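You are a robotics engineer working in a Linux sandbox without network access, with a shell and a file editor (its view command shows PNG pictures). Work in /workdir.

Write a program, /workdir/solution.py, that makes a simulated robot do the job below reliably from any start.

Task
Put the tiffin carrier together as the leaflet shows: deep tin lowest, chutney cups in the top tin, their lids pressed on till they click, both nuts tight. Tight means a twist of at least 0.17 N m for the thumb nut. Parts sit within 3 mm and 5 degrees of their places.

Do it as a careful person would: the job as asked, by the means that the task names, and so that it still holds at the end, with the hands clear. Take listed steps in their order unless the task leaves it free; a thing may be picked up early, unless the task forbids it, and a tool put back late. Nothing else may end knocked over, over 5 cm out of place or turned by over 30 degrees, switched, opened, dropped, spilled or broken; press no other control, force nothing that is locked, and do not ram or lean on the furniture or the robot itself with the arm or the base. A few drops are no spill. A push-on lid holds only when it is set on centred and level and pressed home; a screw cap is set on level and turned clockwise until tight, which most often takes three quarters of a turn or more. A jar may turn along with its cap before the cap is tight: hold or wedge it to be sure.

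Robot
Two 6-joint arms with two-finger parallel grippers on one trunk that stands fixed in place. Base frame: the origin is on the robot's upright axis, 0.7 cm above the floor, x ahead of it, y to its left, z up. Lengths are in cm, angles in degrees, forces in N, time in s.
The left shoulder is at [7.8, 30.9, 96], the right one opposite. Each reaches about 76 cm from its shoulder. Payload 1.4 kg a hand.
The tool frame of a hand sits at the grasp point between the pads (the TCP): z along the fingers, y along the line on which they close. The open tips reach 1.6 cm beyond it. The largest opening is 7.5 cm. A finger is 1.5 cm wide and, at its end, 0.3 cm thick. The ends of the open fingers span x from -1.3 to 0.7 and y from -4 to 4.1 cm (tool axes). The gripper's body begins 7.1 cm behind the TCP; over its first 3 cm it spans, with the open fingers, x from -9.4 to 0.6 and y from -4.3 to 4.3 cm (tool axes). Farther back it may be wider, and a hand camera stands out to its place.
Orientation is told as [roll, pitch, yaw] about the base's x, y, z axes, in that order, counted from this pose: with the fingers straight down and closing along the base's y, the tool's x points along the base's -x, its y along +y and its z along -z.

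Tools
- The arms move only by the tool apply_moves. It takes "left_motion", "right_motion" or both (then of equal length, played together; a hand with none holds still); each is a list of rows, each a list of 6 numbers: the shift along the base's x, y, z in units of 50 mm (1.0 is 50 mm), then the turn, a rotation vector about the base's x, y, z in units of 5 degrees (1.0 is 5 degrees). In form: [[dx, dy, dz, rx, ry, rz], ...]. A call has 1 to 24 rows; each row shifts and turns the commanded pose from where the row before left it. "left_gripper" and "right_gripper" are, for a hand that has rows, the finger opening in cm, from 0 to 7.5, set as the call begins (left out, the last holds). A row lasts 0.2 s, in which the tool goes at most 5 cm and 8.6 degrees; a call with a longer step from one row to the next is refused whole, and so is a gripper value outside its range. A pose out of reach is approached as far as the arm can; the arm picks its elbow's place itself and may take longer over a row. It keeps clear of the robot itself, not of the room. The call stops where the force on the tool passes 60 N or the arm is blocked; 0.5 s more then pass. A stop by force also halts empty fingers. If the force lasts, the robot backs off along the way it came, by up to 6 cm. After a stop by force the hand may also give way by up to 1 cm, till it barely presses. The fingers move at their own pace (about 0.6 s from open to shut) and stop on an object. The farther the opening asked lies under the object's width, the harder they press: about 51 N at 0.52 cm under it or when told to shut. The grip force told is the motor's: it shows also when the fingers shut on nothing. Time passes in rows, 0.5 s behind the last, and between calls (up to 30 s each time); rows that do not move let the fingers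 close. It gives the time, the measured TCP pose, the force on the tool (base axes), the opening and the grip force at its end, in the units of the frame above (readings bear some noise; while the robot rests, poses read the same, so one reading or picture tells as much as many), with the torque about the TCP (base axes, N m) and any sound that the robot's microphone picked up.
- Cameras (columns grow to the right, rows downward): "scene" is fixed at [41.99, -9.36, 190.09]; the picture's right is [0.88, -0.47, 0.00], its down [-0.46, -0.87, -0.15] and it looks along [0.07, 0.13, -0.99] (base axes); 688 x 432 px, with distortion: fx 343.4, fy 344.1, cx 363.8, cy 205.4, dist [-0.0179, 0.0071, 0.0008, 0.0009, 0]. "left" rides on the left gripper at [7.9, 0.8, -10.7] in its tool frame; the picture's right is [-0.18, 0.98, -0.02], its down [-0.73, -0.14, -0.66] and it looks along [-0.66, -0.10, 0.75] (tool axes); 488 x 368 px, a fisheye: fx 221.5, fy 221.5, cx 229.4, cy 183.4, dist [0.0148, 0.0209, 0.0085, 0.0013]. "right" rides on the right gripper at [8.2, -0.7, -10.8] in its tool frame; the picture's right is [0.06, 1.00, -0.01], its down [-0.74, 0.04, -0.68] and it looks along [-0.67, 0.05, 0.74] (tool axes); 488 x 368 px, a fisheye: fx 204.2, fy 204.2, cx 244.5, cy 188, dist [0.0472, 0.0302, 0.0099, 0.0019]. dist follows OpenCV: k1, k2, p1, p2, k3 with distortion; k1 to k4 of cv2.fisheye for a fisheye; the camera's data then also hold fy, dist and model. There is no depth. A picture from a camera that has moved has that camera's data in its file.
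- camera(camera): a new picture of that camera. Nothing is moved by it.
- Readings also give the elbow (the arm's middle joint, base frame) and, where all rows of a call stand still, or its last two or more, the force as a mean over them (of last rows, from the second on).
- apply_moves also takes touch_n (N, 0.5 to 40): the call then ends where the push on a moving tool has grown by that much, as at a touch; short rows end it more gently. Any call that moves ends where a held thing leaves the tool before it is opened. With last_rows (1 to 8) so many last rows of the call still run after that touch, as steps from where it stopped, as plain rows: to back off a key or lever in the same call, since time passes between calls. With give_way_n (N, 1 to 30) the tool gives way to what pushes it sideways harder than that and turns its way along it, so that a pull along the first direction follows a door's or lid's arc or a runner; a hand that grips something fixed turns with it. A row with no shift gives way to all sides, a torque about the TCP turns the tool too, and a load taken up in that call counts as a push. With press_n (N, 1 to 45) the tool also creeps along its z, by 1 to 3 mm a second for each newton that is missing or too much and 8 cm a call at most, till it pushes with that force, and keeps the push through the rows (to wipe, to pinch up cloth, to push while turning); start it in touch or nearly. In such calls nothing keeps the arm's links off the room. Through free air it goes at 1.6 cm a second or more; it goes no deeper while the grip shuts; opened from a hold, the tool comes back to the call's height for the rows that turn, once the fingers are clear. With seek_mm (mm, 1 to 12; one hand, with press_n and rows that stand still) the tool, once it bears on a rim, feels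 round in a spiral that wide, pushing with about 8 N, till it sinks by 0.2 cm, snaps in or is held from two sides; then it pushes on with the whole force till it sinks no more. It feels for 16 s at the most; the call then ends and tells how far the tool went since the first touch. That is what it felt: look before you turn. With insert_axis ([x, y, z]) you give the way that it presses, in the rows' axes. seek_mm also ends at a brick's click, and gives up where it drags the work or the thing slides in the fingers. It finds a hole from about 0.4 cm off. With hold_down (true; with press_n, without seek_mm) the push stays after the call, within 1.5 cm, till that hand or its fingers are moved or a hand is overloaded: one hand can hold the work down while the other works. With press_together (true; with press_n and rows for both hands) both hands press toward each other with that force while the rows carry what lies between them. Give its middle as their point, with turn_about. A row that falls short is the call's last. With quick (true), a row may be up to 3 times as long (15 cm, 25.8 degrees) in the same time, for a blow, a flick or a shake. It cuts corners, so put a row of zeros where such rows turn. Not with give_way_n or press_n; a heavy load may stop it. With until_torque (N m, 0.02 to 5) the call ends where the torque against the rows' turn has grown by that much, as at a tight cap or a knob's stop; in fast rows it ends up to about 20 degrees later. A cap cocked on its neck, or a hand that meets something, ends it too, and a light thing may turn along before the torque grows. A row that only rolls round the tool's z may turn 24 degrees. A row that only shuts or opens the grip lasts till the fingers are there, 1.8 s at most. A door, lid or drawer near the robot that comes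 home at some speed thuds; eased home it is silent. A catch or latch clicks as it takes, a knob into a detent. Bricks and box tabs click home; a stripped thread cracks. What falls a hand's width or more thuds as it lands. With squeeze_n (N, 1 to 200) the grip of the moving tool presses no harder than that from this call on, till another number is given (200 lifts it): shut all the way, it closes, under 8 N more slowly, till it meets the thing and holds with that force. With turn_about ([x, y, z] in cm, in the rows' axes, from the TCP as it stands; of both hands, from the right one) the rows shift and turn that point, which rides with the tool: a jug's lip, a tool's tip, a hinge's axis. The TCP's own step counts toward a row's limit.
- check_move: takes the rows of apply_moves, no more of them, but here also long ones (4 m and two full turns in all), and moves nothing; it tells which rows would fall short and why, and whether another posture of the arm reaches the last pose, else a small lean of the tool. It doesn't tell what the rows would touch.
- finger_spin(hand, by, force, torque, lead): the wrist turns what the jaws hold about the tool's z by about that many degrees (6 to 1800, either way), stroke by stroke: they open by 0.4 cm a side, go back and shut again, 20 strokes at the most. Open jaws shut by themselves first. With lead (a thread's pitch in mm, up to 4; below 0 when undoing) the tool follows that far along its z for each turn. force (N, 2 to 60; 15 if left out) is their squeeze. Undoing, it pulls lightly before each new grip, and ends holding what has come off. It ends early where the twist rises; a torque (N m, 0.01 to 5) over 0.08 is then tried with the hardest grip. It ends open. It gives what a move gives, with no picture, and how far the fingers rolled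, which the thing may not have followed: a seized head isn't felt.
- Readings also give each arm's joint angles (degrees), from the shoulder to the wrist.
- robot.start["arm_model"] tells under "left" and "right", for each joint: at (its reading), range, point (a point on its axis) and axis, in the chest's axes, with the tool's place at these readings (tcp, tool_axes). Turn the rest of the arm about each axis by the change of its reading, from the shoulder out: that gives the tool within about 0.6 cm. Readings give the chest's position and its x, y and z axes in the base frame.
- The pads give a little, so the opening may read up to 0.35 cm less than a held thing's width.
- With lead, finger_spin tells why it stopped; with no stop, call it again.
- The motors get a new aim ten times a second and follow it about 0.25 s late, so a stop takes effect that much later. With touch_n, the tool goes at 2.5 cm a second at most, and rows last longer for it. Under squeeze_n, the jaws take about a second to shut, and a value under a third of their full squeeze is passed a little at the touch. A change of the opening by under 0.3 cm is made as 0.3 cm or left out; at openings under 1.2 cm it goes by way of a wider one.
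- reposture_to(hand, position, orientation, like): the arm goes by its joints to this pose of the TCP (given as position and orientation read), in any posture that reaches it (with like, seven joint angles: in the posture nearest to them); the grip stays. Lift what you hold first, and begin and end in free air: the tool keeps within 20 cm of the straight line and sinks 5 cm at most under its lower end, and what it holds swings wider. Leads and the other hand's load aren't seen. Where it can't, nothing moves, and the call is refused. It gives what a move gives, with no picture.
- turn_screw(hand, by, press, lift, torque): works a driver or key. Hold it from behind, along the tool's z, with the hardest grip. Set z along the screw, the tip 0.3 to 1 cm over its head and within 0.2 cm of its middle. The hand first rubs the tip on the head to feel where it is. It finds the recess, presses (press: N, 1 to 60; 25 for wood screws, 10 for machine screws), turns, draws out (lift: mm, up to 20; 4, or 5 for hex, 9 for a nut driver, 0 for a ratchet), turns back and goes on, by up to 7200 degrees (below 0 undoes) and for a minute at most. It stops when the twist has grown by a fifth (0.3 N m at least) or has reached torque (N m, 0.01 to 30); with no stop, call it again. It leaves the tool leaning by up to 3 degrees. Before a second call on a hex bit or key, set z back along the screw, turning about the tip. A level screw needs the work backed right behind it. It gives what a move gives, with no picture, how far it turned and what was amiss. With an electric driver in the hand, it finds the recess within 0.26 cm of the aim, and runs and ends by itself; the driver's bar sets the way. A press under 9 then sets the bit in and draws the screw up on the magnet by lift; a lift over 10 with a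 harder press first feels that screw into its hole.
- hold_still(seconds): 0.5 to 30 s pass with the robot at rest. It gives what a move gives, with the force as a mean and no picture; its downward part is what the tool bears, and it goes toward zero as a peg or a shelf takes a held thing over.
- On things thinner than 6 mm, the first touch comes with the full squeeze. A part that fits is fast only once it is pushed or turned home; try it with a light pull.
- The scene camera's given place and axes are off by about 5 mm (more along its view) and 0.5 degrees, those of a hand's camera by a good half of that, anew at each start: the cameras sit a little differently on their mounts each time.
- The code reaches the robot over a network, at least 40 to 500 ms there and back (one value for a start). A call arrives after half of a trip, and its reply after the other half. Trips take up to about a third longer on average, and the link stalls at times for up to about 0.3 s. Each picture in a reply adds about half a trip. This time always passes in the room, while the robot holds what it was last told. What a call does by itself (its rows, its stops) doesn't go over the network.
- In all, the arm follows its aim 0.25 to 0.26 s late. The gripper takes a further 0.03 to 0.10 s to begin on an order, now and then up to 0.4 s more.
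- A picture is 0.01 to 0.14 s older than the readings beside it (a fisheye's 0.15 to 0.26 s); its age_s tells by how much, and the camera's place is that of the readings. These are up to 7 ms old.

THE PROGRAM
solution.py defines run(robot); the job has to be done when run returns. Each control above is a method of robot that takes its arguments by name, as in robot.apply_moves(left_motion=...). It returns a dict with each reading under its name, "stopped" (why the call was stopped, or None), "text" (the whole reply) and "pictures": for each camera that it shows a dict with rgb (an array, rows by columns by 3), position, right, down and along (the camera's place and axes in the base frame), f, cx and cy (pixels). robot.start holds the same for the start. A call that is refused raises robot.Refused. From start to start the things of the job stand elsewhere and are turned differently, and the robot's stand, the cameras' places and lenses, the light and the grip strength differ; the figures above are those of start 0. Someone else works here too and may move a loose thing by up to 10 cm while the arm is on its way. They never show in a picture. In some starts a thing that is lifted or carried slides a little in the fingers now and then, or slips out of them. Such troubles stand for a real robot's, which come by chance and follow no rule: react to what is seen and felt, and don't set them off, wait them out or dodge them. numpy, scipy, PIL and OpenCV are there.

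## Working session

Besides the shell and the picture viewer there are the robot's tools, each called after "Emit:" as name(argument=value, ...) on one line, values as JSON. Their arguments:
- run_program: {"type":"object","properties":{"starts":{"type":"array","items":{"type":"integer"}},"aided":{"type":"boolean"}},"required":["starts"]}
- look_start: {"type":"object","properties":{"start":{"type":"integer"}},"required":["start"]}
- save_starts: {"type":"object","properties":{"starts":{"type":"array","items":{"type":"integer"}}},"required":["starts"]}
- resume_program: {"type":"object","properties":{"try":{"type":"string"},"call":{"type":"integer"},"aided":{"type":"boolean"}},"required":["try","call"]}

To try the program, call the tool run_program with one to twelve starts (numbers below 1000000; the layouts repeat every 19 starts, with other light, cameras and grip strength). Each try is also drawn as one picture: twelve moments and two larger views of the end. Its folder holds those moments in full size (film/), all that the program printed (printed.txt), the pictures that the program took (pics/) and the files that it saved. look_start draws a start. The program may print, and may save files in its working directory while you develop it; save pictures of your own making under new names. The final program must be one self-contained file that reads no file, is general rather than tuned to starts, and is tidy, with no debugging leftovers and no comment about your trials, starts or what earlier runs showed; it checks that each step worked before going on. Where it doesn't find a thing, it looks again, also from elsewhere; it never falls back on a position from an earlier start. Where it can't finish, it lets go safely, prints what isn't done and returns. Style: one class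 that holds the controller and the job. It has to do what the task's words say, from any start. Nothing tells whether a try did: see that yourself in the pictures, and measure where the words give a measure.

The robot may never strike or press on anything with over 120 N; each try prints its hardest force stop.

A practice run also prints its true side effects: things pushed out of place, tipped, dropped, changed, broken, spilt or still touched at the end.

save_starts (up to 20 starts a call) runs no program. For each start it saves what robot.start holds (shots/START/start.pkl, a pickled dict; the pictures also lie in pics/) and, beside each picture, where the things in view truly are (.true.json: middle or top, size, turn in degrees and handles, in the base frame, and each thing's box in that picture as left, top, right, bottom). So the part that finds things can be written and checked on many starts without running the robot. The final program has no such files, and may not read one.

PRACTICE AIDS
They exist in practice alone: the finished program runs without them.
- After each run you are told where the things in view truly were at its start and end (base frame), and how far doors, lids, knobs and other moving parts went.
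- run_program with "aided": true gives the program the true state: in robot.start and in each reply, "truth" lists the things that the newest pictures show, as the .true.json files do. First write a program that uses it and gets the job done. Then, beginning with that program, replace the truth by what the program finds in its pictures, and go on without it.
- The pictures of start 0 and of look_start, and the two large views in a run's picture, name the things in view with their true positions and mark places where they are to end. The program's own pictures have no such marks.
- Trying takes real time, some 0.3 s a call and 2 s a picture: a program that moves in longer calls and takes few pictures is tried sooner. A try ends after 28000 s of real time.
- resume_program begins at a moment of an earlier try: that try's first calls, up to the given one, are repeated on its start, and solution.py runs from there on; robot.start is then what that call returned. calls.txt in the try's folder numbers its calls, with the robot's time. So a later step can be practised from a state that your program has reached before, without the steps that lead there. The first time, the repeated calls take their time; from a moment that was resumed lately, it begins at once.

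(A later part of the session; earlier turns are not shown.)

```bash
cd /workdir && cat src/a_math.py src/b_shapes.py
```

```text
"""Put a tiffin carrier together with two arms.

One Gaussian estimate holds the arms' errors, the cameras' places and the pose of every part. Each
picture improves it by fitting the parts' outlines. Grasps and paths are planned on that estimate,
and every step is checked by eye or by feel before the next one begins.
Lengths are in cm. Angles are in degrees, except in twists, which are in radians.
"""
import itertools
import math
from types import SimpleNamespace as Record

import cv2
import numpy as np
from scipy.spatial.transform import Rotation

DEG = math.pi / 180
UP = np.array([0.0, 0.0, 1.0])
FINGERS_DOWN = np.diag([-1.0, 1.0, -1.0])


# ---------------------------------------------------------------- poses

def turn(vector):
    return cv2.Rodrigues(np.array(vector, float))[0]


def turn_vector(rotation):
    return Rotation.from_matrix(rotation).as_rotvec()


def pose(place=(0, 0, 0), rotation=None):
    result = np.eye(4)
    result[:3, 3] = place
    if rotation is not None:
        result[:3, :3] = rotation
    return result


def level(place, yaw=0.0):
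    return pose(place, turn(UP * yaw * DEG))


def nudge(twist):
    return pose(twist[:3], turn(twist[3:6]))


def inverse(frame):
    return pose(-frame[:3, 3] @ frame[:3, :3], frame[:3, :3].T)


def carry(frame, points):
    return np.asarray(points) @ frame[:3, :3].T + frame[:3, 3]


def shifted(frame, offset):
    return pose(frame[:3, 3] + offset, frame[:3, :3])


def gap(start, end):
    """The shift and the turn, both in base axes, that lead from one pose to another."""
    return np.r_[end[:3, 3] - start[:3, 3], turn_vector(end[:3, :3] @ start[:3, :3].T)]


def advanced(frame, step):
    return pose(frame[:3, 3] + step[:3], turn(step[3:]) @ frame[:3, :3])


def adjoint(frame):
    """Maps a twist in the frame's own axes to a twist about the base's origin."""
    rotation = frame[:3, :3]
    result = np.zeros((6, 6))
    result[:3, :3] = result[3:, 3:] = rotation
    result[:3, 3:] = np.cross(frame[:3, 3], rotation.T).T
    return result


def norm(vectors):
    return np.linalg.norm(vectors, axis=-1)


def unit(vectors):
    return vectors / (norm(vectors)[..., None] + 1e-12)


def heading(azimuth):
    azimuth = np.asarray(azimuth) * DEG
    return np.stack([np.cos(azimuth), np.sin(azimuth), 0 * azimuth], -1)


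def bearing(vector):
    return math.degrees(math.atan2(vector[1], vector[0]))


def wrapped(angle, period=360):
    return (angle + period / 2) % period - period / 2


def slant(frame):
    return math.degrees(math.acos(min(1.0, max(-1.0, frame[2, 2]))))


def hand_pose(place, azimuth, tilt, lean=0.0):
    """A hand that faces the azimuth, its fingers tilted forward and leaning to the left."""
    return pose(place, turn(UP * azimuth * DEG) @ turn([lean * DEG, 0, 0])
                @ turn([0, -tilt * DEG, 0]) @ FINGERS_DOWN)


# ---------------------------------------------------------------- arm kinematics

def forward(arm, angles):
    """The tool's pose at these joint angles, and a point and a direction of each joint's axis."""
    frame, points, axes = np.eye(4), [], []
    for point, axis, angle in zip(arm.points, arm.axes, angles - arm.at):
        point, axis = carry(frame, point), frame[:3, :3] @ axis
        rotation = turn(axis * angle * DEG)
        frame = pose(point - rotation @ point, rotation) @ frame
        points.append(point)
        axes.append(axis)
    return frame @ arm.tool_at, np.array(points), np.array(axes)


def measure_links(arm):
    """Reads the link lengths off the arm's model, in a posture that lays them all in one plane."""
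    tool, points, axes = forward(arm, np.array([0.0, 0, 90, 90, 90, 0]))
    forearm = points[3] - points[2]
    arm.foot, arm.shoulder, arm.mirror = points[0], points[1], np.sign(axes[0, 2])
    arm.upper, arm.lower = norm(points[2] - points[1]), norm(forearm)
    arm.crook = math.atan2(forearm[2], forearm[0])
    arm.drop = points[3, 2] - points[4, 2]
    arm.wrist = carry(inverse(tool), [points[5, 0], points[5, 1], points[4, 2]])


def joint_angles(arm, tool):
    """The joint angles for a tool pose, and how many degrees the elbow is from stretching out."""
    wrist = carry(tool, arm.wrist)
    swing = bearing(wrist - arm.foot)
    local = turn(UP * -swing * DEG) @ tool[:3, :3]
    pitch = math.atan2(local[0, 2], local[2, 2]) % (2 * math.pi)
    yaw = math.asin(min(1.0, max(-1.0, local[1, 2])))
    out = norm((wrist - arm.foot)[:2]) - (arm.shoulder - arm.foot)[0] - arm.drop * math.sin(pitch)
    rise = wrist[2] - arm.shoulder[2] - arm.drop * math.cos(pitch)
    cosine = (out ** 2 + rise ** 2 - arm.upper ** 2 - arm.lower ** 2) / (2 * arm.upper * arm.lower)
    bend = math.acos(min(1.0, max(-1.0, cosine)))
    lift = math.atan2(out, rise) - math.atan2(arm.lower * math.sin(bend), arm.upper + arm.lower * math.cos(bend))
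    hinge = np.array([math.cos(pitch), 0, -math.sin(pitch)])
    roll = math.atan2(-hinge @ local[:, 1], hinge @ local[:, 0])
    elbow = bend + arm.crook
    angles = np.array([swing * DEG * arm.mirror, lift, elbow, pitch - lift - elbow,
                       math.pi / 2 - yaw * arm.mirror, roll * arm.mirror]) / DEG
    return angles, bend / DEG - 18 - 500 * max(0.0, cosine - 1)


def error_terms(angles, tool, points, axes):
    """What each joint's error may consist of: an offset, a wave over its turn, and sag."""
    weight = np.cross((tool[:3, 3] + points[5]) / 2 - points, -UP) / 50
    return np.hstack([np.diag(term) for term in (np.ones(6), np.sin(angles * DEG), np.cos(angles * DEG),
                                                 np.sum(weight * axes, 1))])


ERROR_SPREADS = [0.1, 0.2, 0.2, 2.5, 0.8, 2.0] + 2 * [0.15, 0.2, 0.15, 0.2, 0.7, 0.2] + [0, 0.4, 0.4, 1.6, 1.0, 0]


# ---------------------------------------------------------------- shapes of the parts and of the hand

SPAN = 6.95  # from the carrier's axis to a rod
TINS = ('deep tin', 'shallow tin', 'top tin')
HEIGHT = {'frame': 16.0, 'deep tin': 5.6, 'shallow tin': 3.85, 'top tin': 5.0, 'tiffin lid': 2.48,
          'handle': 4.93, 'cup': 3.1, 'cup lid': 0.87, 'nut': 1.35}
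FRAME = Record(disc=5.8, top=1.27, rod=0.275, tab=1.14, tab_end=8.0, tab_top=0.3)
TIN = Record(rim=5.86, mouth=5.62, wall=5.6, band=1.2, floor=0.7, floor_edge=5.55, lug_drop=0.81, lug=0.81, hole=0.37)
SEAT = Record(out=2.9, inner=2.03, outer=2.25, top=1.12)
LID = Record(rim=5.84, top=0.78, dish=4.33, dish_top=0.72, lug_top=0.77, knob=0.9)
HANDLE = Record(tab_top=0.32, half=1.01, hole=0.35, post=3.45, bar=0.68, bar_level=4.22)
CUP = Record(rim=1.95, mouth=1.78, wall=1.9)
CAP = Record(rim=2.13, foot=2.13)
NUT = Record(head=1.22, neck=0.5, boss=0.65, hole=0.33)
# The points by which a part is lined up: the holes for the rods, or else its middle.
MARKS = {kind: np.array([[SPAN, 0, z], [-SPAN, 0, z]]) for kind, z in (
    *((tin, HEIGHT[tin] - TIN.lug_drop) for tin in TINS), ('tiffin lid', LID.lug_top), ('handle', HANDLE.tab_top))}
MARKS.update({kind: np.zeros((1, 3)) for kind in ('cup', 'cup lid', 'nut')})
# How wide a part is where it is held, and how hard it is squeezed.
GRIPS = {**dict.fromkeys(TINS, (0.27, 200)), 'frame': (0.5, 200), 'tiffin lid': (1.9, 200), 'handle': (1.3, 200),
         'cup': (3.8, 14), 'cup lid': (4.2, 14), 'nut': (2.4, 25)}
# Cross-sections of a finger, as its z, its thickness and the x of its far edge.
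FINGER = np.array([(1.55, 0.2, -0.55), (-1.4, 0.66, -2.9), (-5.13, 2.22, -5.9), (-6.4, 2.38, -7.0)])
FINGER_BACK = 0.74
FINGERTIP = np.array([0.3, 0, 1.55])


def arc(centre, radius, step, sign=0, middle=0.0, half=180.0):
    """Points and tangents of a level arc. Sign 1 tells that its inside is brighter, -1 its outside."""
    count = max(4, round(2 * half * DEG * round(radius, 1) / step))
    out = heading(middle + half * ((2 * np.arange(count) + 1) / count - 1))
    return np.asarray(centre) + radius * out, np.cross(UP, out), sign, 1.0


def line(start, end, step):
    start, run = np.array(start, float), np.subtract(end, start)
    count = max(2, round(round(float(norm(run)), 1) / step))
    return start + np.outer((np.arange(count) + 0.5) / count, run), np.tile(unit(run), (count, 1)), 0, 1.0


def flanks(start, end, radius, eye, step):
    """The two lines that bound a cylinder, seen from the eye."""
    start, end = np.array(start, float), np.array(end, float)
    axis = unit(end - start)
    sight = eye - start - axis * ((eye - start) @ axis)
    near = min(0.9, radius / norm(sight))
    offsets = [radius * unit(near * unit(sight) + side * math.sqrt(1 - near ** 2) * np.cross(axis, unit(sight)))
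               for side in (1, -1)]
    return [line(start + offset, end + offset, step) for offset in offsets]


def faint(edges, trust=0.35):
    """Marks edges that often fail to show, as where steel mirrors what lies around it."""
    return [(*edge[:3], trust) for edge in edges]


def seat_places():
    return SEAT.out * heading([30, 150, 270])


def outline(kind, eye, step):
    """The edges that a part may show to an eye, in the part's own axes."""
    facing, top = bearing(eye), HEIGHT[kind]

    def rim(radius, z, sign=0):
        return arc([0, 0, z], radius, step, sign)

    def foot(radius, z, half=60):
        return arc([0, 0, z], radius, step, 0, facing, half)

    def wall(radius, low, high):
        return flanks([0, 0, low], [0, 0, high], radius, eye, step)

    def lugs(z, radius, hole, half=115):
        return [edge for side in (1, -1) for edge in (
            arc([side * SPAN, 0, z], radius, 0.6 * step, 0, 90 - 90 * side, half),
            arc([side * SPAN, 0, z], hole, 0.6 * step))]

    if kind == 'frame':
        edges = [rim(FRAME.disc, FRAME.top)] + faint([foot(FRAME.disc, 0, 50)])
        for side in (1, -1):
            x, z = side * SPAN, FRAME.tab_top
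            edges += flanks([x, 0, 1.2], [x, 0, 12], FRAME.rod, eye, 1.5 * step)
            edges += flanks([x, 0, 12], [x, 0, top - 0.1], FRAME.rod, eye, 0.7 * step)
            edges += [arc([x, 0, top], 0.8 * FRAME.rod, step, 0, bearing([x, 0, 0] - eye), 40),
                      line([side * FRAME.tab_end, -0.6, z], [side * FRAME.tab_end, 0.6, z], step)]
            edges += [line([side * 6, y, z], [side * 7.5, y, z], step) for y in (FRAME.tab, -FRAME.tab)]
        return edges
    if kind in TINS:
        edges = [rim(TIN.rim, top, 1), rim(TIN.mouth, top, -1)] + lugs(top - TIN.lug_drop, TIN.lug, TIN.hole)
        edges += faint([foot(TIN.rim, top - TIN.band, 55), arc([0, 0, TIN.floor], TIN.floor_edge, 2 * step)], 0.2)
        edges += faint([foot(TIN.wall, 0, 55)] + wall(TIN.wall, 0.4, top - TIN.band - 0.2))
        if kind == 'top tin':
            edges += faint([arc(seat + z * UP, radius, step, sign, bearing(eye - seat) + side, 85)
                            for seat in seat_places() for radius, z, sign, side in (
                                (SEAT.inner, SEAT.top, 1, 0), (SEAT.outer, TIN.floor, -1, 0),
                                (SEAT.inner, TIN.floor, 1, 180), (SEAT.outer, SEAT.top, -1, 180))])
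        return edges
    if kind == 'tiffin lid':
        return ([rim(LID.rim, LID.top), rim(LID.dish, LID.dish_top), rim(LID.knob, top)]
                + wall(LID.knob, 1.5, top - 0.15) + lugs(LID.lug_top, TIN.lug, TIN.hole))
    if kind == 'handle':
        z = HANDLE.tab_top
        edges = lugs(z, HANDLE.half, HANDLE.hole, 90)
        edges += flanks([-3.2, 0, HANDLE.bar_level], [3.2, 0, HANDLE.bar_level], HANDLE.bar, eye, step)
        for side, y in itertools.product((1, -1), (HANDLE.half, -HANDLE.half)):
            edges += [line([side * 3.7, y, z], [side * 6.6, y, z], step),
                      line([side * HANDLE.post, y, 0.5], [side * HANDLE.post, y, 3.5], step)]
        return edges
    if kind == 'cup':
        return ([rim(CUP.rim, top, 1), rim(CUP.mouth, top, -1)]
                + faint([foot(CUP.wall, 0)] + wall(CUP.wall, 0.2, top - 0.3), 0.6))
    if kind == 'cup lid':
        return [rim(CAP.rim, top), foot(CAP.foot, 0, 70)] + wall(CAP.foot, 0.1, top - 0.1)
    return [rim(NUT.head, top), foot(NUT.head, NUT.neck, 70), rim(NUT.hole, top)] + wall(NUT.head, NUT.neck, top)


def solids(kind):
    """A part as upright tubes: x, y, inner radius, outer radius, lowest z and highest z."""
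    top = HEIGHT[kind]

    def pair(x, *tube):
        return [(x, 0, *tube), (-x, 0, *tube)]

    if kind == 'frame':
        tubes = [(0, 0, 0, 5.7, 0, 1.0)] + pair(SPAN, 0, FRAME.rod, 0, top) + pair(SPAN, 0, 1.05, 0, 0.25)
    elif kind in TINS:
        tubes = [(0, 0, 5.5, 5.6, 0, top - 0.03), (0, 0, 5.6, 5.78, top - 1, top - 0.03), (0, 0, 0, 5.5, 0, 0.55)]
        tubes += pair(SPAN, 0.4, 0.75, top - 1, top - 0.85)
    elif kind == 'tiffin lid':
        tubes = [(0, 0, 0, 5.7, 0, 0.65), (0, 0, 0, 0.8, 0.65, top - 0.05)] + pair(SPAN, 0.4, 0.75, 0.6, 0.72)
    elif kind == 'handle':
        tubes = [(x, 0, 0, 0.55, 3.7, 4.75) for x in np.linspace(-3, 3, 9)]
        tubes += [(x, y, 0, 0.15, 0, 4.8) for x in (3.45, -3.45) for y in (-0.8, -0.27, 0.27, 0.8)]
        tubes += pair(4.5, 0, 0.9, 0, 0.25) + pair(5.7, 0, 0.9, 0, 0.25) + pair(SPAN, 0.4, 0.9, 0, 0.25)
    elif kind == 'cup':
        tubes = [(0, 0, 1.8, 1.87, 0, top - 0.03), (0, 0, 0, 1.8, 0, 0.1)]
    elif kind == 'cup lid':
        tubes = [(0, 0, 0, 2.08, 0, top - 0.05)]
    else:
        tubes = [(0, 0, 0, 1.17, NUT.neck, top - 0.03), (0, 0, 0, NUT.boss, 0, NUT.neck)]
    return np.array(tubes, float)


SOLIDS = {kind: solids(kind) for kind in HEIGHT}
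RADIUS = {kind: np.max(norm(tubes[:, :2]) + tubes[:, 3]) for kind, tubes in SOLIDS.items()}


def hidden(points, eye, tubes):
    """Which points lie behind the tubes, seen from the eye."""
    sight = (eye - points)[:, None]
    start = points[:, None, :2] - tubes[:, :2]
    skip = 0.2 / norm(sight)
    inner, outer, low, high = tubes[:, 2:].T
    square, along = np.sum(sight[..., :2] ** 2, -1) + 1e-9, np.sum(start * sight[..., :2], -1)
    root = along ** 2 - square * (np.sum(start ** 2, -1) - outer ** 2)
    result = False
    for side in (1, -1):
        reach = (side * np.sqrt(root.clip(0)) - along) / square
        z = points[:, 2:] + reach * sight[..., 2]
        result = result | (root > 0) & (reach > skip) & (reach < 1) & (z > low) & (z < high)
    reach = (high - points[:, 2:]) / (sight[..., 2] + 1e-9)
    radius = norm(start + reach[..., None] * sight[..., :2])
    return np.any(result | (reach > skip) & (reach < 1) & (radius >= inner) & (radius < outer), 1)


def distance_to(points, tubes):
    """How far each point is from the nearest tube."""
    inner, outer, low, high = tubes[:, 2:].T
    radius = np.hypot(points[:, :1] - tubes[:, 0], points[:, 1:2] - tubes[:, 1])
    sideways = np.maximum(radius - outer, inner - radius).clip(0)
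    upright = np.maximum(points[:, 2:] - high, low - points[:, 2:]).clip(0)
    return np.hypot(sideways, upright).min(1)


def obstacle(frame, tubes):
    """Tubes at a pose, with a ball around them."""
    low, high = tubes[:, 4].min(), tubes[:, 5].max()
    radius = math.hypot((high - low) / 2, np.max(norm(tubes[:, :2]) + tubes[:, 3]))
    return inverse(frame), tubes, carry(frame, (low + high) / 2 * UP), radius


def skin(tubes):
    """Points all over the tubes."""
    return np.vstack([arc([x, y, z], outer, 0.6)[0] for x, y, _, outer, low, high in tubes
                      for z in np.linspace(low, high, 1 + round(high - low))])


def finger_outline(width, eye):
    """The fingers' edges as their own camera sees them, in the tool's axes."""
    edges = []
    for side in (1, -1):
        back = [[FINGER_BACK, side * (width / 2 + y), z] for y, z in ((0.22, 1.05), (0.66, -1.4), (2.22, -5.13))]
        edges += [line(start, end, 0.25) for start, end in zip(back, back[1:])]
        edges.append(line([FINGER_BACK, side * width / 2, 1.3], [FINGER_BACK, side * (width / 2 + 0.15), 1.3], 1))
        if width > 3.5 and width / 2 - side * eye[1] > 1:
            edges.append(line([-1.2, side * (width / 2 - 0.05), 0.43], [-4.9, side * (width / 2 + 0.17), -3.63], 0.3))
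    return edges


def hand_blocks(width, mount):
    """The hand as blocks in the tool's axes, each given by its corners, indexed along its three sides."""
    def box(xs, ys, zs):
        return np.array(list(itertools.product(xs, ys, zs)), float).reshape(2, 2, 2, 3)

    blocks = [np.array([[[[x, side * (width / 2 + y), z] for y in (0, thick)] for x in (FINGER_BACK, far)]
                        for z, thick, far in sections])
              for side in (1, -1) for sections in zip(FINGER, FINGER[1:])]
    blocks += [box((-9.4, 0.7), (-4.4, 4.4), (-6.6, -10)), box((-7.6, -1.2), (-3.2, 3.2), (-10, -20)),
               box((-9, 0.2), (-4.6, 4.6), (-18, -27))]
    camera = carry(mount, box((-1.3, 1.3), (-1.3, 1.3), (-2.4, 0.2)))
    stalk = box((0, 1), (-0.5, 0.5), (-0.5, 0.5))
    stalk[0] += [-1.5, 0, -12.2]
    stalk[1] += camera.mean((0, 1, 2)) - [1, 0, 0]
    return blocks + [camera, stalk]


def hand_tubes(width, mount):
    """The hand and its wrist, more roughly, as tubes along the tool's z."""
    tubes = [(x, side * (width / 2 + y), 0, radius, low, high) for side in (1, -1) for x, y, radius, low, high in (
        (-0.3, 0.1, 0.9, -1, 1.6), (-1.2, 0.3, 1.7, -3.5, -1), (-2.5, 0.6, 3.0, -6.6, -3.5))]
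    x, y, z = mount[:3, 3]
    return np.array(tubes + [(-4.4, 0, 0, 6.0, -10, -6.6), (-4.4, 0, 0, 4.0, -14, -10), (-4.4, 0, 0, 6.5, -28, -14),
                             (x + 0.7, y, 0, 1.8, z - 2.5, z + 1), (x / 2, y, 0, x / 2, z - 2, z - 0.5)])


def block_surface(corners, spacing):
    """Points on the faces of a block."""
    counts = [2 + int(norm(np.diff(corners, axis=axis)).max() / spacing) for axis in range(3)]
    weights = [np.linspace([1, 0], [0, 1], count) for count in counts]
    outside = np.ones(counts, bool)
    outside[1:-1, 1:-1, 1:-1] = False
    return np.einsum('ai,bj,ck,ijkd->abcd', *weights, corners)[outside]
```

```bash
cd /workdir && cat src/c_vision.py src/d_estimate.py
```

```text
# ---------------------------------------------------------------- pictures

def open_view(picture):
    """A picture with its lens, and the maps that the outline fits work on."""
    rgb = np.asarray(picture['rgb'])
    view = Record(rgb=rgb, fisheye=picture.get('model') == 'fisheye', dist=picture['dist'],
                  focal=np.array([picture['f'], picture['fy']]), centre=np.array([picture['cx'], picture['cy']]),
                  smooth=cv2.GaussianBlur(rgb.astype(np.float32), (0, 0), 0.7))
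    axes = np.array([picture['right'], picture['down'], picture['along']]).T
    view.given = pose(picture['position'], Rotation.from_matrix(axes).as_matrix())
    unlit = cv2.morphologyEx((rgb.max(2) < 6).astype(np.uint8), cv2.MORPH_OPEN, np.ones((5, 5)))
    view.lit = cv2.dilate(unlit, np.ones((7, 7))) == 0
    view.lit[:3] = view.lit[-3:] = view.lit[:, :3] = view.lit[:, -3:] = False
    across, down = (cv2.Sobel(view.smooth, cv2.CV_32F, *order) / 8 for order in ((1, 0), (0, 1)))
    slopes = np.stack([norm(across * math.cos(a) + down * math.sin(a)) for a in np.arange(8) * math.pi / 8])
    slopes = slopes / (slopes.max(0) + 6)
    view.slopes = np.stack([cv2.GaussianBlur(layer, (0, 0), 1.0) for layer in slopes ** 3 - np.mean(slopes ** 3, 0)])
    return view


def project(view, points):
    """Pixels of points given in the camera's axes."""
    k = view.dist
    if view.fisheye:
        radius = np.hypot(points[..., 0], points[..., 1]) + 1e-9
        angle = np.arctan2(radius, points[..., 2]).clip(0, 1.6)
        square = angle ** 2
        scale = angle * (1 + square * (k[0] + square * (k[1] + square * (k[2] + square * k[3])))) / radius
        return points[..., :2] * scale[..., None] * view.focal + view.centre
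    x, y = (np.clip(points[..., axis] / np.maximum(points[..., 2], 1e-3), -3, 3) for axis in (0, 1))
    square = x * x + y * y
    scale = 1 + square * (k[0] + square * (k[1] + square * k[4]))
    return np.stack([x * scale + 2 * k[2] * x * y + k[3] * (square + 2 * x * x),
                     y * scale + 2 * k[3] * x * y + k[2] * (square + 2 * y * y)], -1) * view.focal + view.centre


def lookup(layer, pixels):
    index = np.rint(pixels).astype(int)
    return layer[index[..., 1].clip(0, layer.shape[0] - 1), index[..., 0].clip(0, layer.shape[1] - 1)]


def sample(image, pixels):
    pixels = pixels.astype(np.float32)
    return cv2.remap(image, pixels[..., 0], pixels[..., 1], cv2.INTER_LINEAR, borderMode=cv2.BORDER_REPLICATE)


def cover(view, mask, points):
    """Marks the hull of these points, given in the camera's axes."""
    points = points[points[:, 2] > -0.1 * norm(points)]
    if len(points) > 2:
        cv2.fillConvexPoly(mask, cv2.convexHull(np.rint(project(view, points)).astype(np.int32)), 1)


def bundle(edges):
    """Edges as arrays over all their points. The ends are the points out at the rods, which tell a part's yaw."""
    points, tangents, signs, trust = zip(*edges)
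    curves = np.repeat(np.arange(len(edges)), [len(curve) for curve in points])
    points = np.vstack(points)
    return Record(points=points, tangents=np.vstack(tangents), curves=curves, signs=np.array(signs)[curves],
                  trust=np.array(trust)[curves], ends=norm(points[:, :2]) > 6.05)


def subset(edges, keep):
    return Record(**{name: values[keep] for name, values in vars(edges).items()})


def trace(view, frame, scale, edges):
    """Pixels and normals of an outline, and how the pixels move with the part's twist and size."""
    points = carry(frame, scale * edges.points)
    pixels = project(view, points)
    by_shift = np.stack([project(view, points + 0.01 * axis) - pixels for axis in frame[:3, :3].T], -1) / 0.01
    lever = edges.points[:, None]
    motion = np.concatenate([by_shift, np.cross(scale * lever, by_shift), np.sum(by_shift * lever, -1)[..., None]], -1)
    return pixels, unit(np.einsum('nij,nj->ni', by_shift, edges.tangents))[:, ::-1] * [1, -1], motion


def nearest_edges(view, pixels, normals, signs, reach):
    """For each outline point, how far along its normal the picture has an edge, and how clear that is."""
    steps = np.arange(-reach - 1, reach + 1.01, 0.5)
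    across = pixels[:, None] + steps[:, None] * normals[:, None]
    along = normals[:, None, ::-1] * [1, -1]
    before, middle, after = (sample(view.smooth, across + side * along) for side in (-1, 0, 1))
    profile = (before + middle + after) / 3
    rise = (profile[:, 3:-1] - profile[:, 1:-3]) / 1.7
    slope = norm(rise) * np.where(rise.sum(-1) * signs[:, None] >= 0, 1, 0.35)
    peaks = np.zeros_like(slope)
    peaks[:, 1:-1] = slope[:, 1:-1] * (slope[:, 1:-1] >= slope[:, :-2]) * (slope[:, 1:-1] > slope[:, 2:])
    peaks *= peaks > 0.55 * norm(after - before)[:, 2:-2]
    steps = steps[2:-2]
    best = np.argmax(np.sqrt(peaks) * np.exp(-(steps / reach) ** 2), 1).clip(1, len(steps) - 2)
    rows = np.arange(len(best))
    left, top, right = (slope[rows, best + side] for side in (-1, 0, 1))
    offset = steps[best] + 0.5 * np.clip(0.5 * (left - right) / np.minimum(left - 2 * top + right, -1e-6), -1, 1)
    return offset, np.clip((peaks[rows, best] - 3) / 9, 0, 1) * lookup(view.clear, pixels)


def search(view, pixels, normals, motion, weights, prior):
    """The change of pose and size, among those the prior allows, that puts an outline on the most edges."""
    values, vectors = np.linalg.eigh(prior)
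    root = vectors * np.sqrt(values.clip(0))
    some = np.searchsorted(np.cumsum(weights), np.linspace(0.004, 0.996, min(len(pixels), 120)) * weights.sum())
    pixels, motion = pixels[some], motion[some] @ root
    layers = np.rint(np.arctan2(normals[some, 1], normals[some, 0]) / (math.pi / 8)).astype(int) % 8
    sizes, axes = np.linalg.eigh(np.einsum('nij,nik->jk', motion, motion) / len(some))
    sizes = np.sqrt(sizes.clip(1e-9))
    if sizes.max() < 1.2:
        return np.zeros(len(prior))
    random, guesses = np.random.default_rng(0), np.zeros((1, len(prior)))
    spread = 1.3 * (sizes > 0.5)
    for count, width in ((int(np.clip(40 * sizes[-1] * sizes[-2], 1000, 8000)), 2.0), (2000, 1.0), (1000, 0.5), (500, 0)):
        guesses = np.resize(guesses, (count, len(prior))) + spread * random.normal(size=(count, len(prior))) @ axes.T
        moved = np.rint(pixels + (guesses @ motion.reshape(-1, len(prior)).T).reshape(count, -1, 2)).astype(int)
        x, y = moved[..., 0].clip(0, view.lit.shape[1] - 1), moved[..., 1].clip(0, view.lit.shape[0] - 1)
        score = np.mean(view.slopes[layers, y, x] * view.clear[y, x], 1) - 0.002 * np.sum(guesses ** 2, 1)
        guesses = guesses[np.argsort(-score)[:count // 100]]
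        spread = np.minimum(0.5, width / sizes) * (sizes > 0.5)
    return root @ guesses[0]


def fit(view, frame, scale, visible, prior):
    """Fits an outline to the picture. `visible` gives the edges to be seen at a pose; `prior` is the
    covariance of the part's twist against the camera and of its size. Returns the change found, the
    picture's information on it, and the share of the outline that the picture bears out."""
    edges = visible(frame)
    if len(edges.points) < 12:
        return None
    change = search(view, *trace(view, frame, scale, edges), edges.trust * (1 + 2 * edges.ends), prior)
    edges = visible(frame @ nudge(change))
    if len(edges.points) < 12:
        return None
    member = np.eye(edges.curves.max() + 1)[edges.curves]
    # A whole edge may seem displaced by glare or by an error of the model.
    slack = 0.3 ** 2 + (0.025 * view.focal[0] / norm(frame[:3, 3])) ** 2
    used = np.ones(len(member))
    for reach in (3.5, 2.5, 2.0, 2.0):
        pixels, normals, motion = trace(view, frame @ nudge(change), scale + change[6], edges)
        offset, clarity = nearest_edges(view, pixels, normals, edges.signs, reach)
        slope = np.einsum('ni,nij->nj', normals, motion)
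        target, miss = offset + slope @ change, offset
        for width in np.linspace(reach, reach / 3, 4):
            weight = used * clarity / (1 + (miss / width) ** 2) ** 2 / 0.6 ** 2
            weighted = slope.T * weight
            shared, total = weighted @ member, weight @ member + 1 / slack
            information = weighted @ slope - shared / total @ shared.T
            evidence = weighted @ target - shared / total @ (weight * target @ member)
            change = prior @ np.linalg.solve(np.eye(7) + information @ prior, evidence)
            miss = target - slope @ change
            miss -= 0.5 * member @ (weight * miss @ member / total)
        agreement = clarity * np.exp(-0.5 * (miss / 0.8) ** 2)
        if reach == 2.0:
            used = (agreement @ member / (member.sum(0) + 1) > 0.22)[edges.curves]
            used &= ~edges.ends | (agreement @ edges.ends > 0.35 * edges.ends.sum())
    weights = edges.trust * (1 + edges.ends)
    return Record(change=change, information=information, evidence=evidence, weight=weights.sum(),
                  share=agreement @ weights / weights.sum(), pixels=pixels, agreement=agreement, edges=edges,
                  surprise=change @ np.linalg.solve(np.eye(7) + information @ prior, evidence))


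def spreads(across, up, lean, yaw):
    """Standard deviations of a twist, from cm and degrees."""
    return np.array([across, across, up, lean * DEG, lean * DEG, yaw * DEG])


DRIFT = spreads(0.05, 0.05, 0.12, 0.1)
# How far a part may have moved since it was last seen, from little to much.
SLID = [spreads(0.03, 0, 0, 0.2), spreads(0.3, 0, 0, 2.5), spreads(1.2, 0, 0, 8)]
STIRRED = [spreads(0.03, 0.03, 0.3, 0.2), spreads(0.2, 0.2, 2, 2), spreads(0.6, 0.6, 7, 6)]

WORK_LEVEL = 74.0  # where the search for the table top begins
BOARD = 0.8  # thickness of the boards on the table
CELL = 0.5
GRID = np.stack(np.meshgrid(np.arange(22, 90, CELL), np.arange(-66, 62, CELL), 0, indexing='ij'), -1)[:, :, 0]


class Trouble(Exception):
    """A step went wrong."""


class TiffinAssembler:
    """The robot's controller, its knowledge of the table, and the job."""

    def __init__(self, robot):
        self.robot = robot
        self.mean, self.covariance = np.zeros(0), np.zeros((0, 0))
        self.size = self.unknowns([0.03])
        self.scene_error = self.unknowns(spreads(0.5, 0.8, 0.5, 0.5))
        self.left, self.right = self.arms = [self.make_arm(name, robot.start) for name in ('left', 'right')]
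        self.parts = []
        self.frame = None
        self.rested = True
        self.table = WORK_LEVEL
        self.wood = np.zeros(GRID.shape[:2])

    def make_arm(self, name, start):
        model, chest = start['arm_model'][name], np.array(start['chest position'])
        turning = [0, 1, 3, 4, 5, 6]
        arm = Record(name=name, kind='arm', turning=turning, load=None, opening=start[name + '_width'],
                     at=np.array(model['at'])[turning], limits=np.array(model['range'])[turning],
                     points=np.array(model['point'])[turning] + chest, axes=unit(np.array(model['axis'])[turning]),
                     tool_at=pose(model['tcp'] + chest, Rotation.from_matrix(np.transpose(model['tool_axes'])).as_matrix()),
                     joint_error=self.unknowns(ERROR_SPREADS), foot_error=self.unknowns(spreads(0.9, 0.4, 0.5, 0.5)),
                     tool_error=self.unknowns(spreads(0.1, 0.1, 0.25, 0.25)), drift=self.unknowns(DRIFT),
                     mount_error=self.unknowns(spreads(0.2, 0.25, 0.3, 0.3)))
        measure_links(arm)
        arm.angles = arm.at
        self.read_arm(arm, start)
        arm.aim = arm.reading
        arm.mount = inverse(arm.reading) @ open_view(start['pictures'][name]).given
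        arm.surfaces = {}
        return arm

    def other(self, arm):
        return self.right if arm is self.left else self.left

    # ------------------------------------------------------------ the estimate

    def unknowns(self, deviations):
        known = len(self.mean)
        ids = known + np.arange(len(deviations))
        self.mean = np.pad(self.mean, (0, len(ids)))
        self.covariance = np.pad(self.covariance, (0, len(ids)))
        self.covariance[ids, ids] = np.square(deviations)
        return ids

    @property
    def scale(self):
        return 1 + self.mean[self.size[0]]

    def true_tool(self, arm, angles, reading):
        """Where the tool truly is at these readings, and how its twist depends on the unknowns."""
        nominal, points, axes = forward(arm, angles)
        terms = error_terms(angles, nominal, points, axes)
        bent = forward(arm, angles + terms @ self.mean[arm.joint_error])[0]
        foot = pose(arm.shoulder)
        tool = (foot @ nudge(self.mean[arm.foot_error]) @ inverse(foot) @ bent @ inverse(nominal) @ reading
                @ nudge(self.mean[arm.tool_error] + self.mean[arm.drift]))
        slope = np.zeros((6, len(self.mean)))
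        slope[:, arm.joint_error] = np.vstack([np.cross(points, axes).T, axes.T]) @ terms * DEG
        slope[:, arm.foot_error] = adjoint(foot)
        slope[:, arm.tool_error] = slope[:, arm.drift] = adjoint(tool)
        return tool, slope

    def locate(self, thing):
        """The pose of an arm's tool or of a part, and how its twist depends on the unknowns."""
        if thing is None:
            return np.eye(4), np.zeros((6, len(self.mean)))
        if thing.kind == 'arm':
            return self.true_tool(thing, thing.angles, thing.reading)
        frame, slope = self.locate(thing.parent)
        frame = frame @ thing.local
        slope[:, thing.ids] = adjoint(frame)
        return frame, slope

    def where(self, thing):
        if thing is None or thing.kind == 'arm':
            return self.locate(thing)[0]
        return self.where(thing.parent) @ thing.local

    def locate_camera(self, view):
        if view.arm is None:
            frame, slope, ids = view.given, np.zeros((6, len(self.mean))), self.scene_error
        else:
            frame, slope = self.true_tool(view.arm, view.angles, view.reading)
            frame, ids = frame @ view.arm.mount, view.arm.mount_error
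        frame = frame @ nudge(self.mean[ids])
        slope[:, ids] = adjoint(frame)
        return frame, slope

    def doubt(self, part, against=None):
        """The covariance of a part's twist, in its own axes, against another thing."""
        frame, slope = self.locate(part)
        slope = adjoint(inverse(frame)) @ (slope - self.locate(against)[1])
        return slope @ self.covariance @ slope.T

    def add_part(self, kind, frame, deviations):
        part = Record(key=len(self.mean), kind=kind, parent=None, local=frame, ids=self.unknowns(deviations))
        self.parts.append(part)
        return part

    def put(self, part, parent, local, deviations):
        """Forgets what was known of a part's pose and starts from this one."""
        part.parent, part.local = parent, local
        self.covariance[part.ids] = 0
        self.covariance[:, part.ids] = 0
        self.loosen(part, deviations)

    def loosen(self, part, deviations):
        self.covariance[part.ids, part.ids] += np.square(deviations)

    def attach(self, part, parent):
        """From now on the part rides with this parent."""
        (frame, slope), (holder, holder_slope) = self.locate(part), self.locate(parent)
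        change = np.eye(len(self.mean))
        change[part.ids] = adjoint(inverse(frame)) @ (slope - holder_slope)
        self.covariance = change @ self.covariance @ change.T
        part.parent, part.local = parent, inverse(holder) @ frame

    def snapshot(self):
        return self.mean.copy(), self.covariance.copy(), [part.local for part in self.parts]

    def restore(self, snapshot):
        self.mean, self.covariance = snapshot[0].copy(), snapshot[1].copy()
        for part, local in zip(self.parts, snapshot[2]):
            part.local = local

    def absorb(self, slope, noise, information, evidence):
        """Takes in evidence on the quantities slope @ unknowns + noise."""
        link = self.covariance @ slope.T
        gain = link @ np.linalg.inv(np.eye(len(slope)) + information @ (slope @ link + noise))
        self.mean = self.mean + gain @ evidence
        covariance = self.covariance - gain @ information @ link.T
        self.covariance = (covariance + covariance.T) / 2
        for part in self.parts:
            part.local = part.local @ nudge(self.mean[part.ids])
            self.mean[part.ids] = 0

    def assume(self, part, against, wanted, deviations):
        """Takes in that a part has this pose against another thing, within the deviations."""
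        (frame, slope), (holder, holder_slope) = self.locate(part), self.locate(against)
        off = inverse(frame) @ holder @ wanted
        information = np.diag(1 / np.square(deviations))
        self.absorb(adjoint(inverse(frame)) @ (slope - holder_slope), 0, information,
                    information @ np.r_[off[:3, 3], turn_vector(off[:3, :3])])

    # ------------------------------------------------------------ looking

    def take_picture(self, arm=None):
        """A picture from an arm's camera or from the scene camera, with the robot's own depth in it."""
        if not self.rested:
            self.send(self.left, [], rest=1)
        name = arm.name if arm else 'scene'
        view = open_view(self.robot.camera(camera=name)['pictures'][name])
        view.arm = arm
        if arm:
            arm.reading = view.given @ inverse(arm.mount)
            view.angles, view.reading = arm.angles, arm.reading
        self.mask_robot(view)
        return view

    def mask_robot(self, view):
        to_camera = inverse(self.locate_camera(view)[0])
        view.depth = np.full(view.lit.shape, np.inf)
        for arm in self.arms:
            blocks = [carry(self.where(arm), block_surface(block, 2.0)) for block in hand_blocks(arm.width, arm.mount)]
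            if arm is view.arm:
                blocks = blocks[:-2]
            else:
                joints = forward(arm, arm.angles)[1]
                corners = 4.2 * np.array(list(itertools.product((1, -1), repeat=3)))
                blocks += [np.vstack([joints[a] + corners, joints[b] + corners]) for a, b in ((1, 2), (2, 3), (3, 4))]
            for block in blocks:
                points, mask = carry(to_camera, block), np.zeros(view.lit.shape, np.uint8)
                cover(view, mask, points)
                mask = cv2.dilate(mask, np.ones((5, 5))) > 0
                view.depth[mask] = np.minimum(view.depth[mask], norm(points).min())

    def fit_fingers(self, view):
        """Finds how the camera sits on the hand."""
        (tool, slope), (camera, camera_slope) = self.locate(view.arm), self.locate_camera(view)
        frame = inverse(camera) @ tool
        slope = np.vstack([adjoint(inverse(tool)) @ (slope - camera_slope), np.zeros(len(self.mean))])
        edges = bundle(finger_outline(view.arm.width, inverse(frame)[:3, 3]))
        noise = np.diag(np.r_[spreads(0.04, 0.04, 0.1, 0.1), 0] ** 2)
        view.clear = view.lit
        found = fit(view, frame, 1.0, lambda _: edges, slope @ self.covariance @ slope.T + noise)
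        if found.share > 0.45:
            self.absorb(slope, noise, found.information, found.evidence)

    def visible_edges(self, view, camera, kind, frame, others):
        """The edges of a part at this pose in the camera's axes that nothing hides."""
        eye = inverse(frame)[:3, 3] / self.scale
        edges = bundle(outline(kind, eye, np.clip(3 * norm(eye) / view.focal[0], 0.15, 0.6)))
        edges = subset(edges, lookup(view.clear, project(view, carry(frame, self.scale * edges.points))))
        keep = ~hidden(edges.points, eye, SOLIDS[kind])
        for other, place in others:
            to_other = inverse(place) @ camera
            if norm(to_other[:3, 3]) < norm(frame[:3, 3]) + 20:
                keep &= ~hidden(carry(to_other @ frame, self.scale * edges.points) / self.scale,
                                to_other[:3, 3] / self.scale, SOLIDS[other.kind])
        return subset(edges, keep)

    def match(self, view, part):
        """Fits a part's outline in a picture, without changing the estimate."""
        (frame, slope), (camera, camera_slope) = self.locate(part), self.locate_camera(view)
        slope = np.vstack([adjoint(inverse(frame)) @ (slope - camera_slope), np.eye(len(self.mean))[self.size]])
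        frame = inverse(camera) @ frame
        distance = norm(frame[:3, 3])
        noise = np.diag(np.r_[spreads(0.001 * distance, 0.001 * distance, 0.1, 0.05), 0.003] ** 2)
        view.clear = view.lit & (view.depth > distance + 2)
        others = [(other, self.where(other)) for other in self.parts if other is not part]
        found = fit(view, frame, self.scale, lambda at: self.visible_edges(view, camera, part.kind, at, others),
                    slope @ self.covariance @ slope.T + noise)
        if found:
            found.slope, found.noise = slope, noise
        return found

    def study(self, views, parts):
        """Improves the estimate by the parts' outlines; tells what share of them the pictures bore out."""
        borne, weight = 0.0, 10.0
        for view in views:
            eye = self.locate_camera(view)[0][:3, 3]
            for part in sorted(parts, key=lambda part: norm(self.where(part)[:3, 3] - eye) / RADIUS[part.kind]):
                found = self.match(view, part)
                if found:
                    good = found.weight > 15 and found.share > 0.4 and found.surprise < 30
                    if good:
                        self.absorb(found.slope, found.noise, found.information, found.evidence)
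                    borne += found.weight * found.share * (1.0 if good else 0.7)
                    weight += found.weight
        return borne / weight

    def follow(self, part, views, slacks):
        """Finds a part that may have moved, with all that rides on it; tells whether that succeeded.
        The least of the slacks that explains the pictures counts."""
        family = [each for each in self.parts if part in (each, each.parent)]
        before = best = self.snapshot()
        best_share = 0.0
        for slack in slacks:
            self.restore(before)
            self.loosen(part, slack)
            share = self.study(views, family)
            if share > max(0.38, 1.1 * best_share):
                best, best_share = self.snapshot(), share
            if share > 0.72:
                break
        self.restore(best)
        return best_share > 0

    def look(self, arms, but=None):
        """Pictures from the arms' cameras, tied in by the parts that lie on the table."""
        views = [self.take_picture(arm) for arm in arms]
        self.study(views, [part for part in self.parts if part.parent is None and part not in (self.frame, but)])
        return views
```

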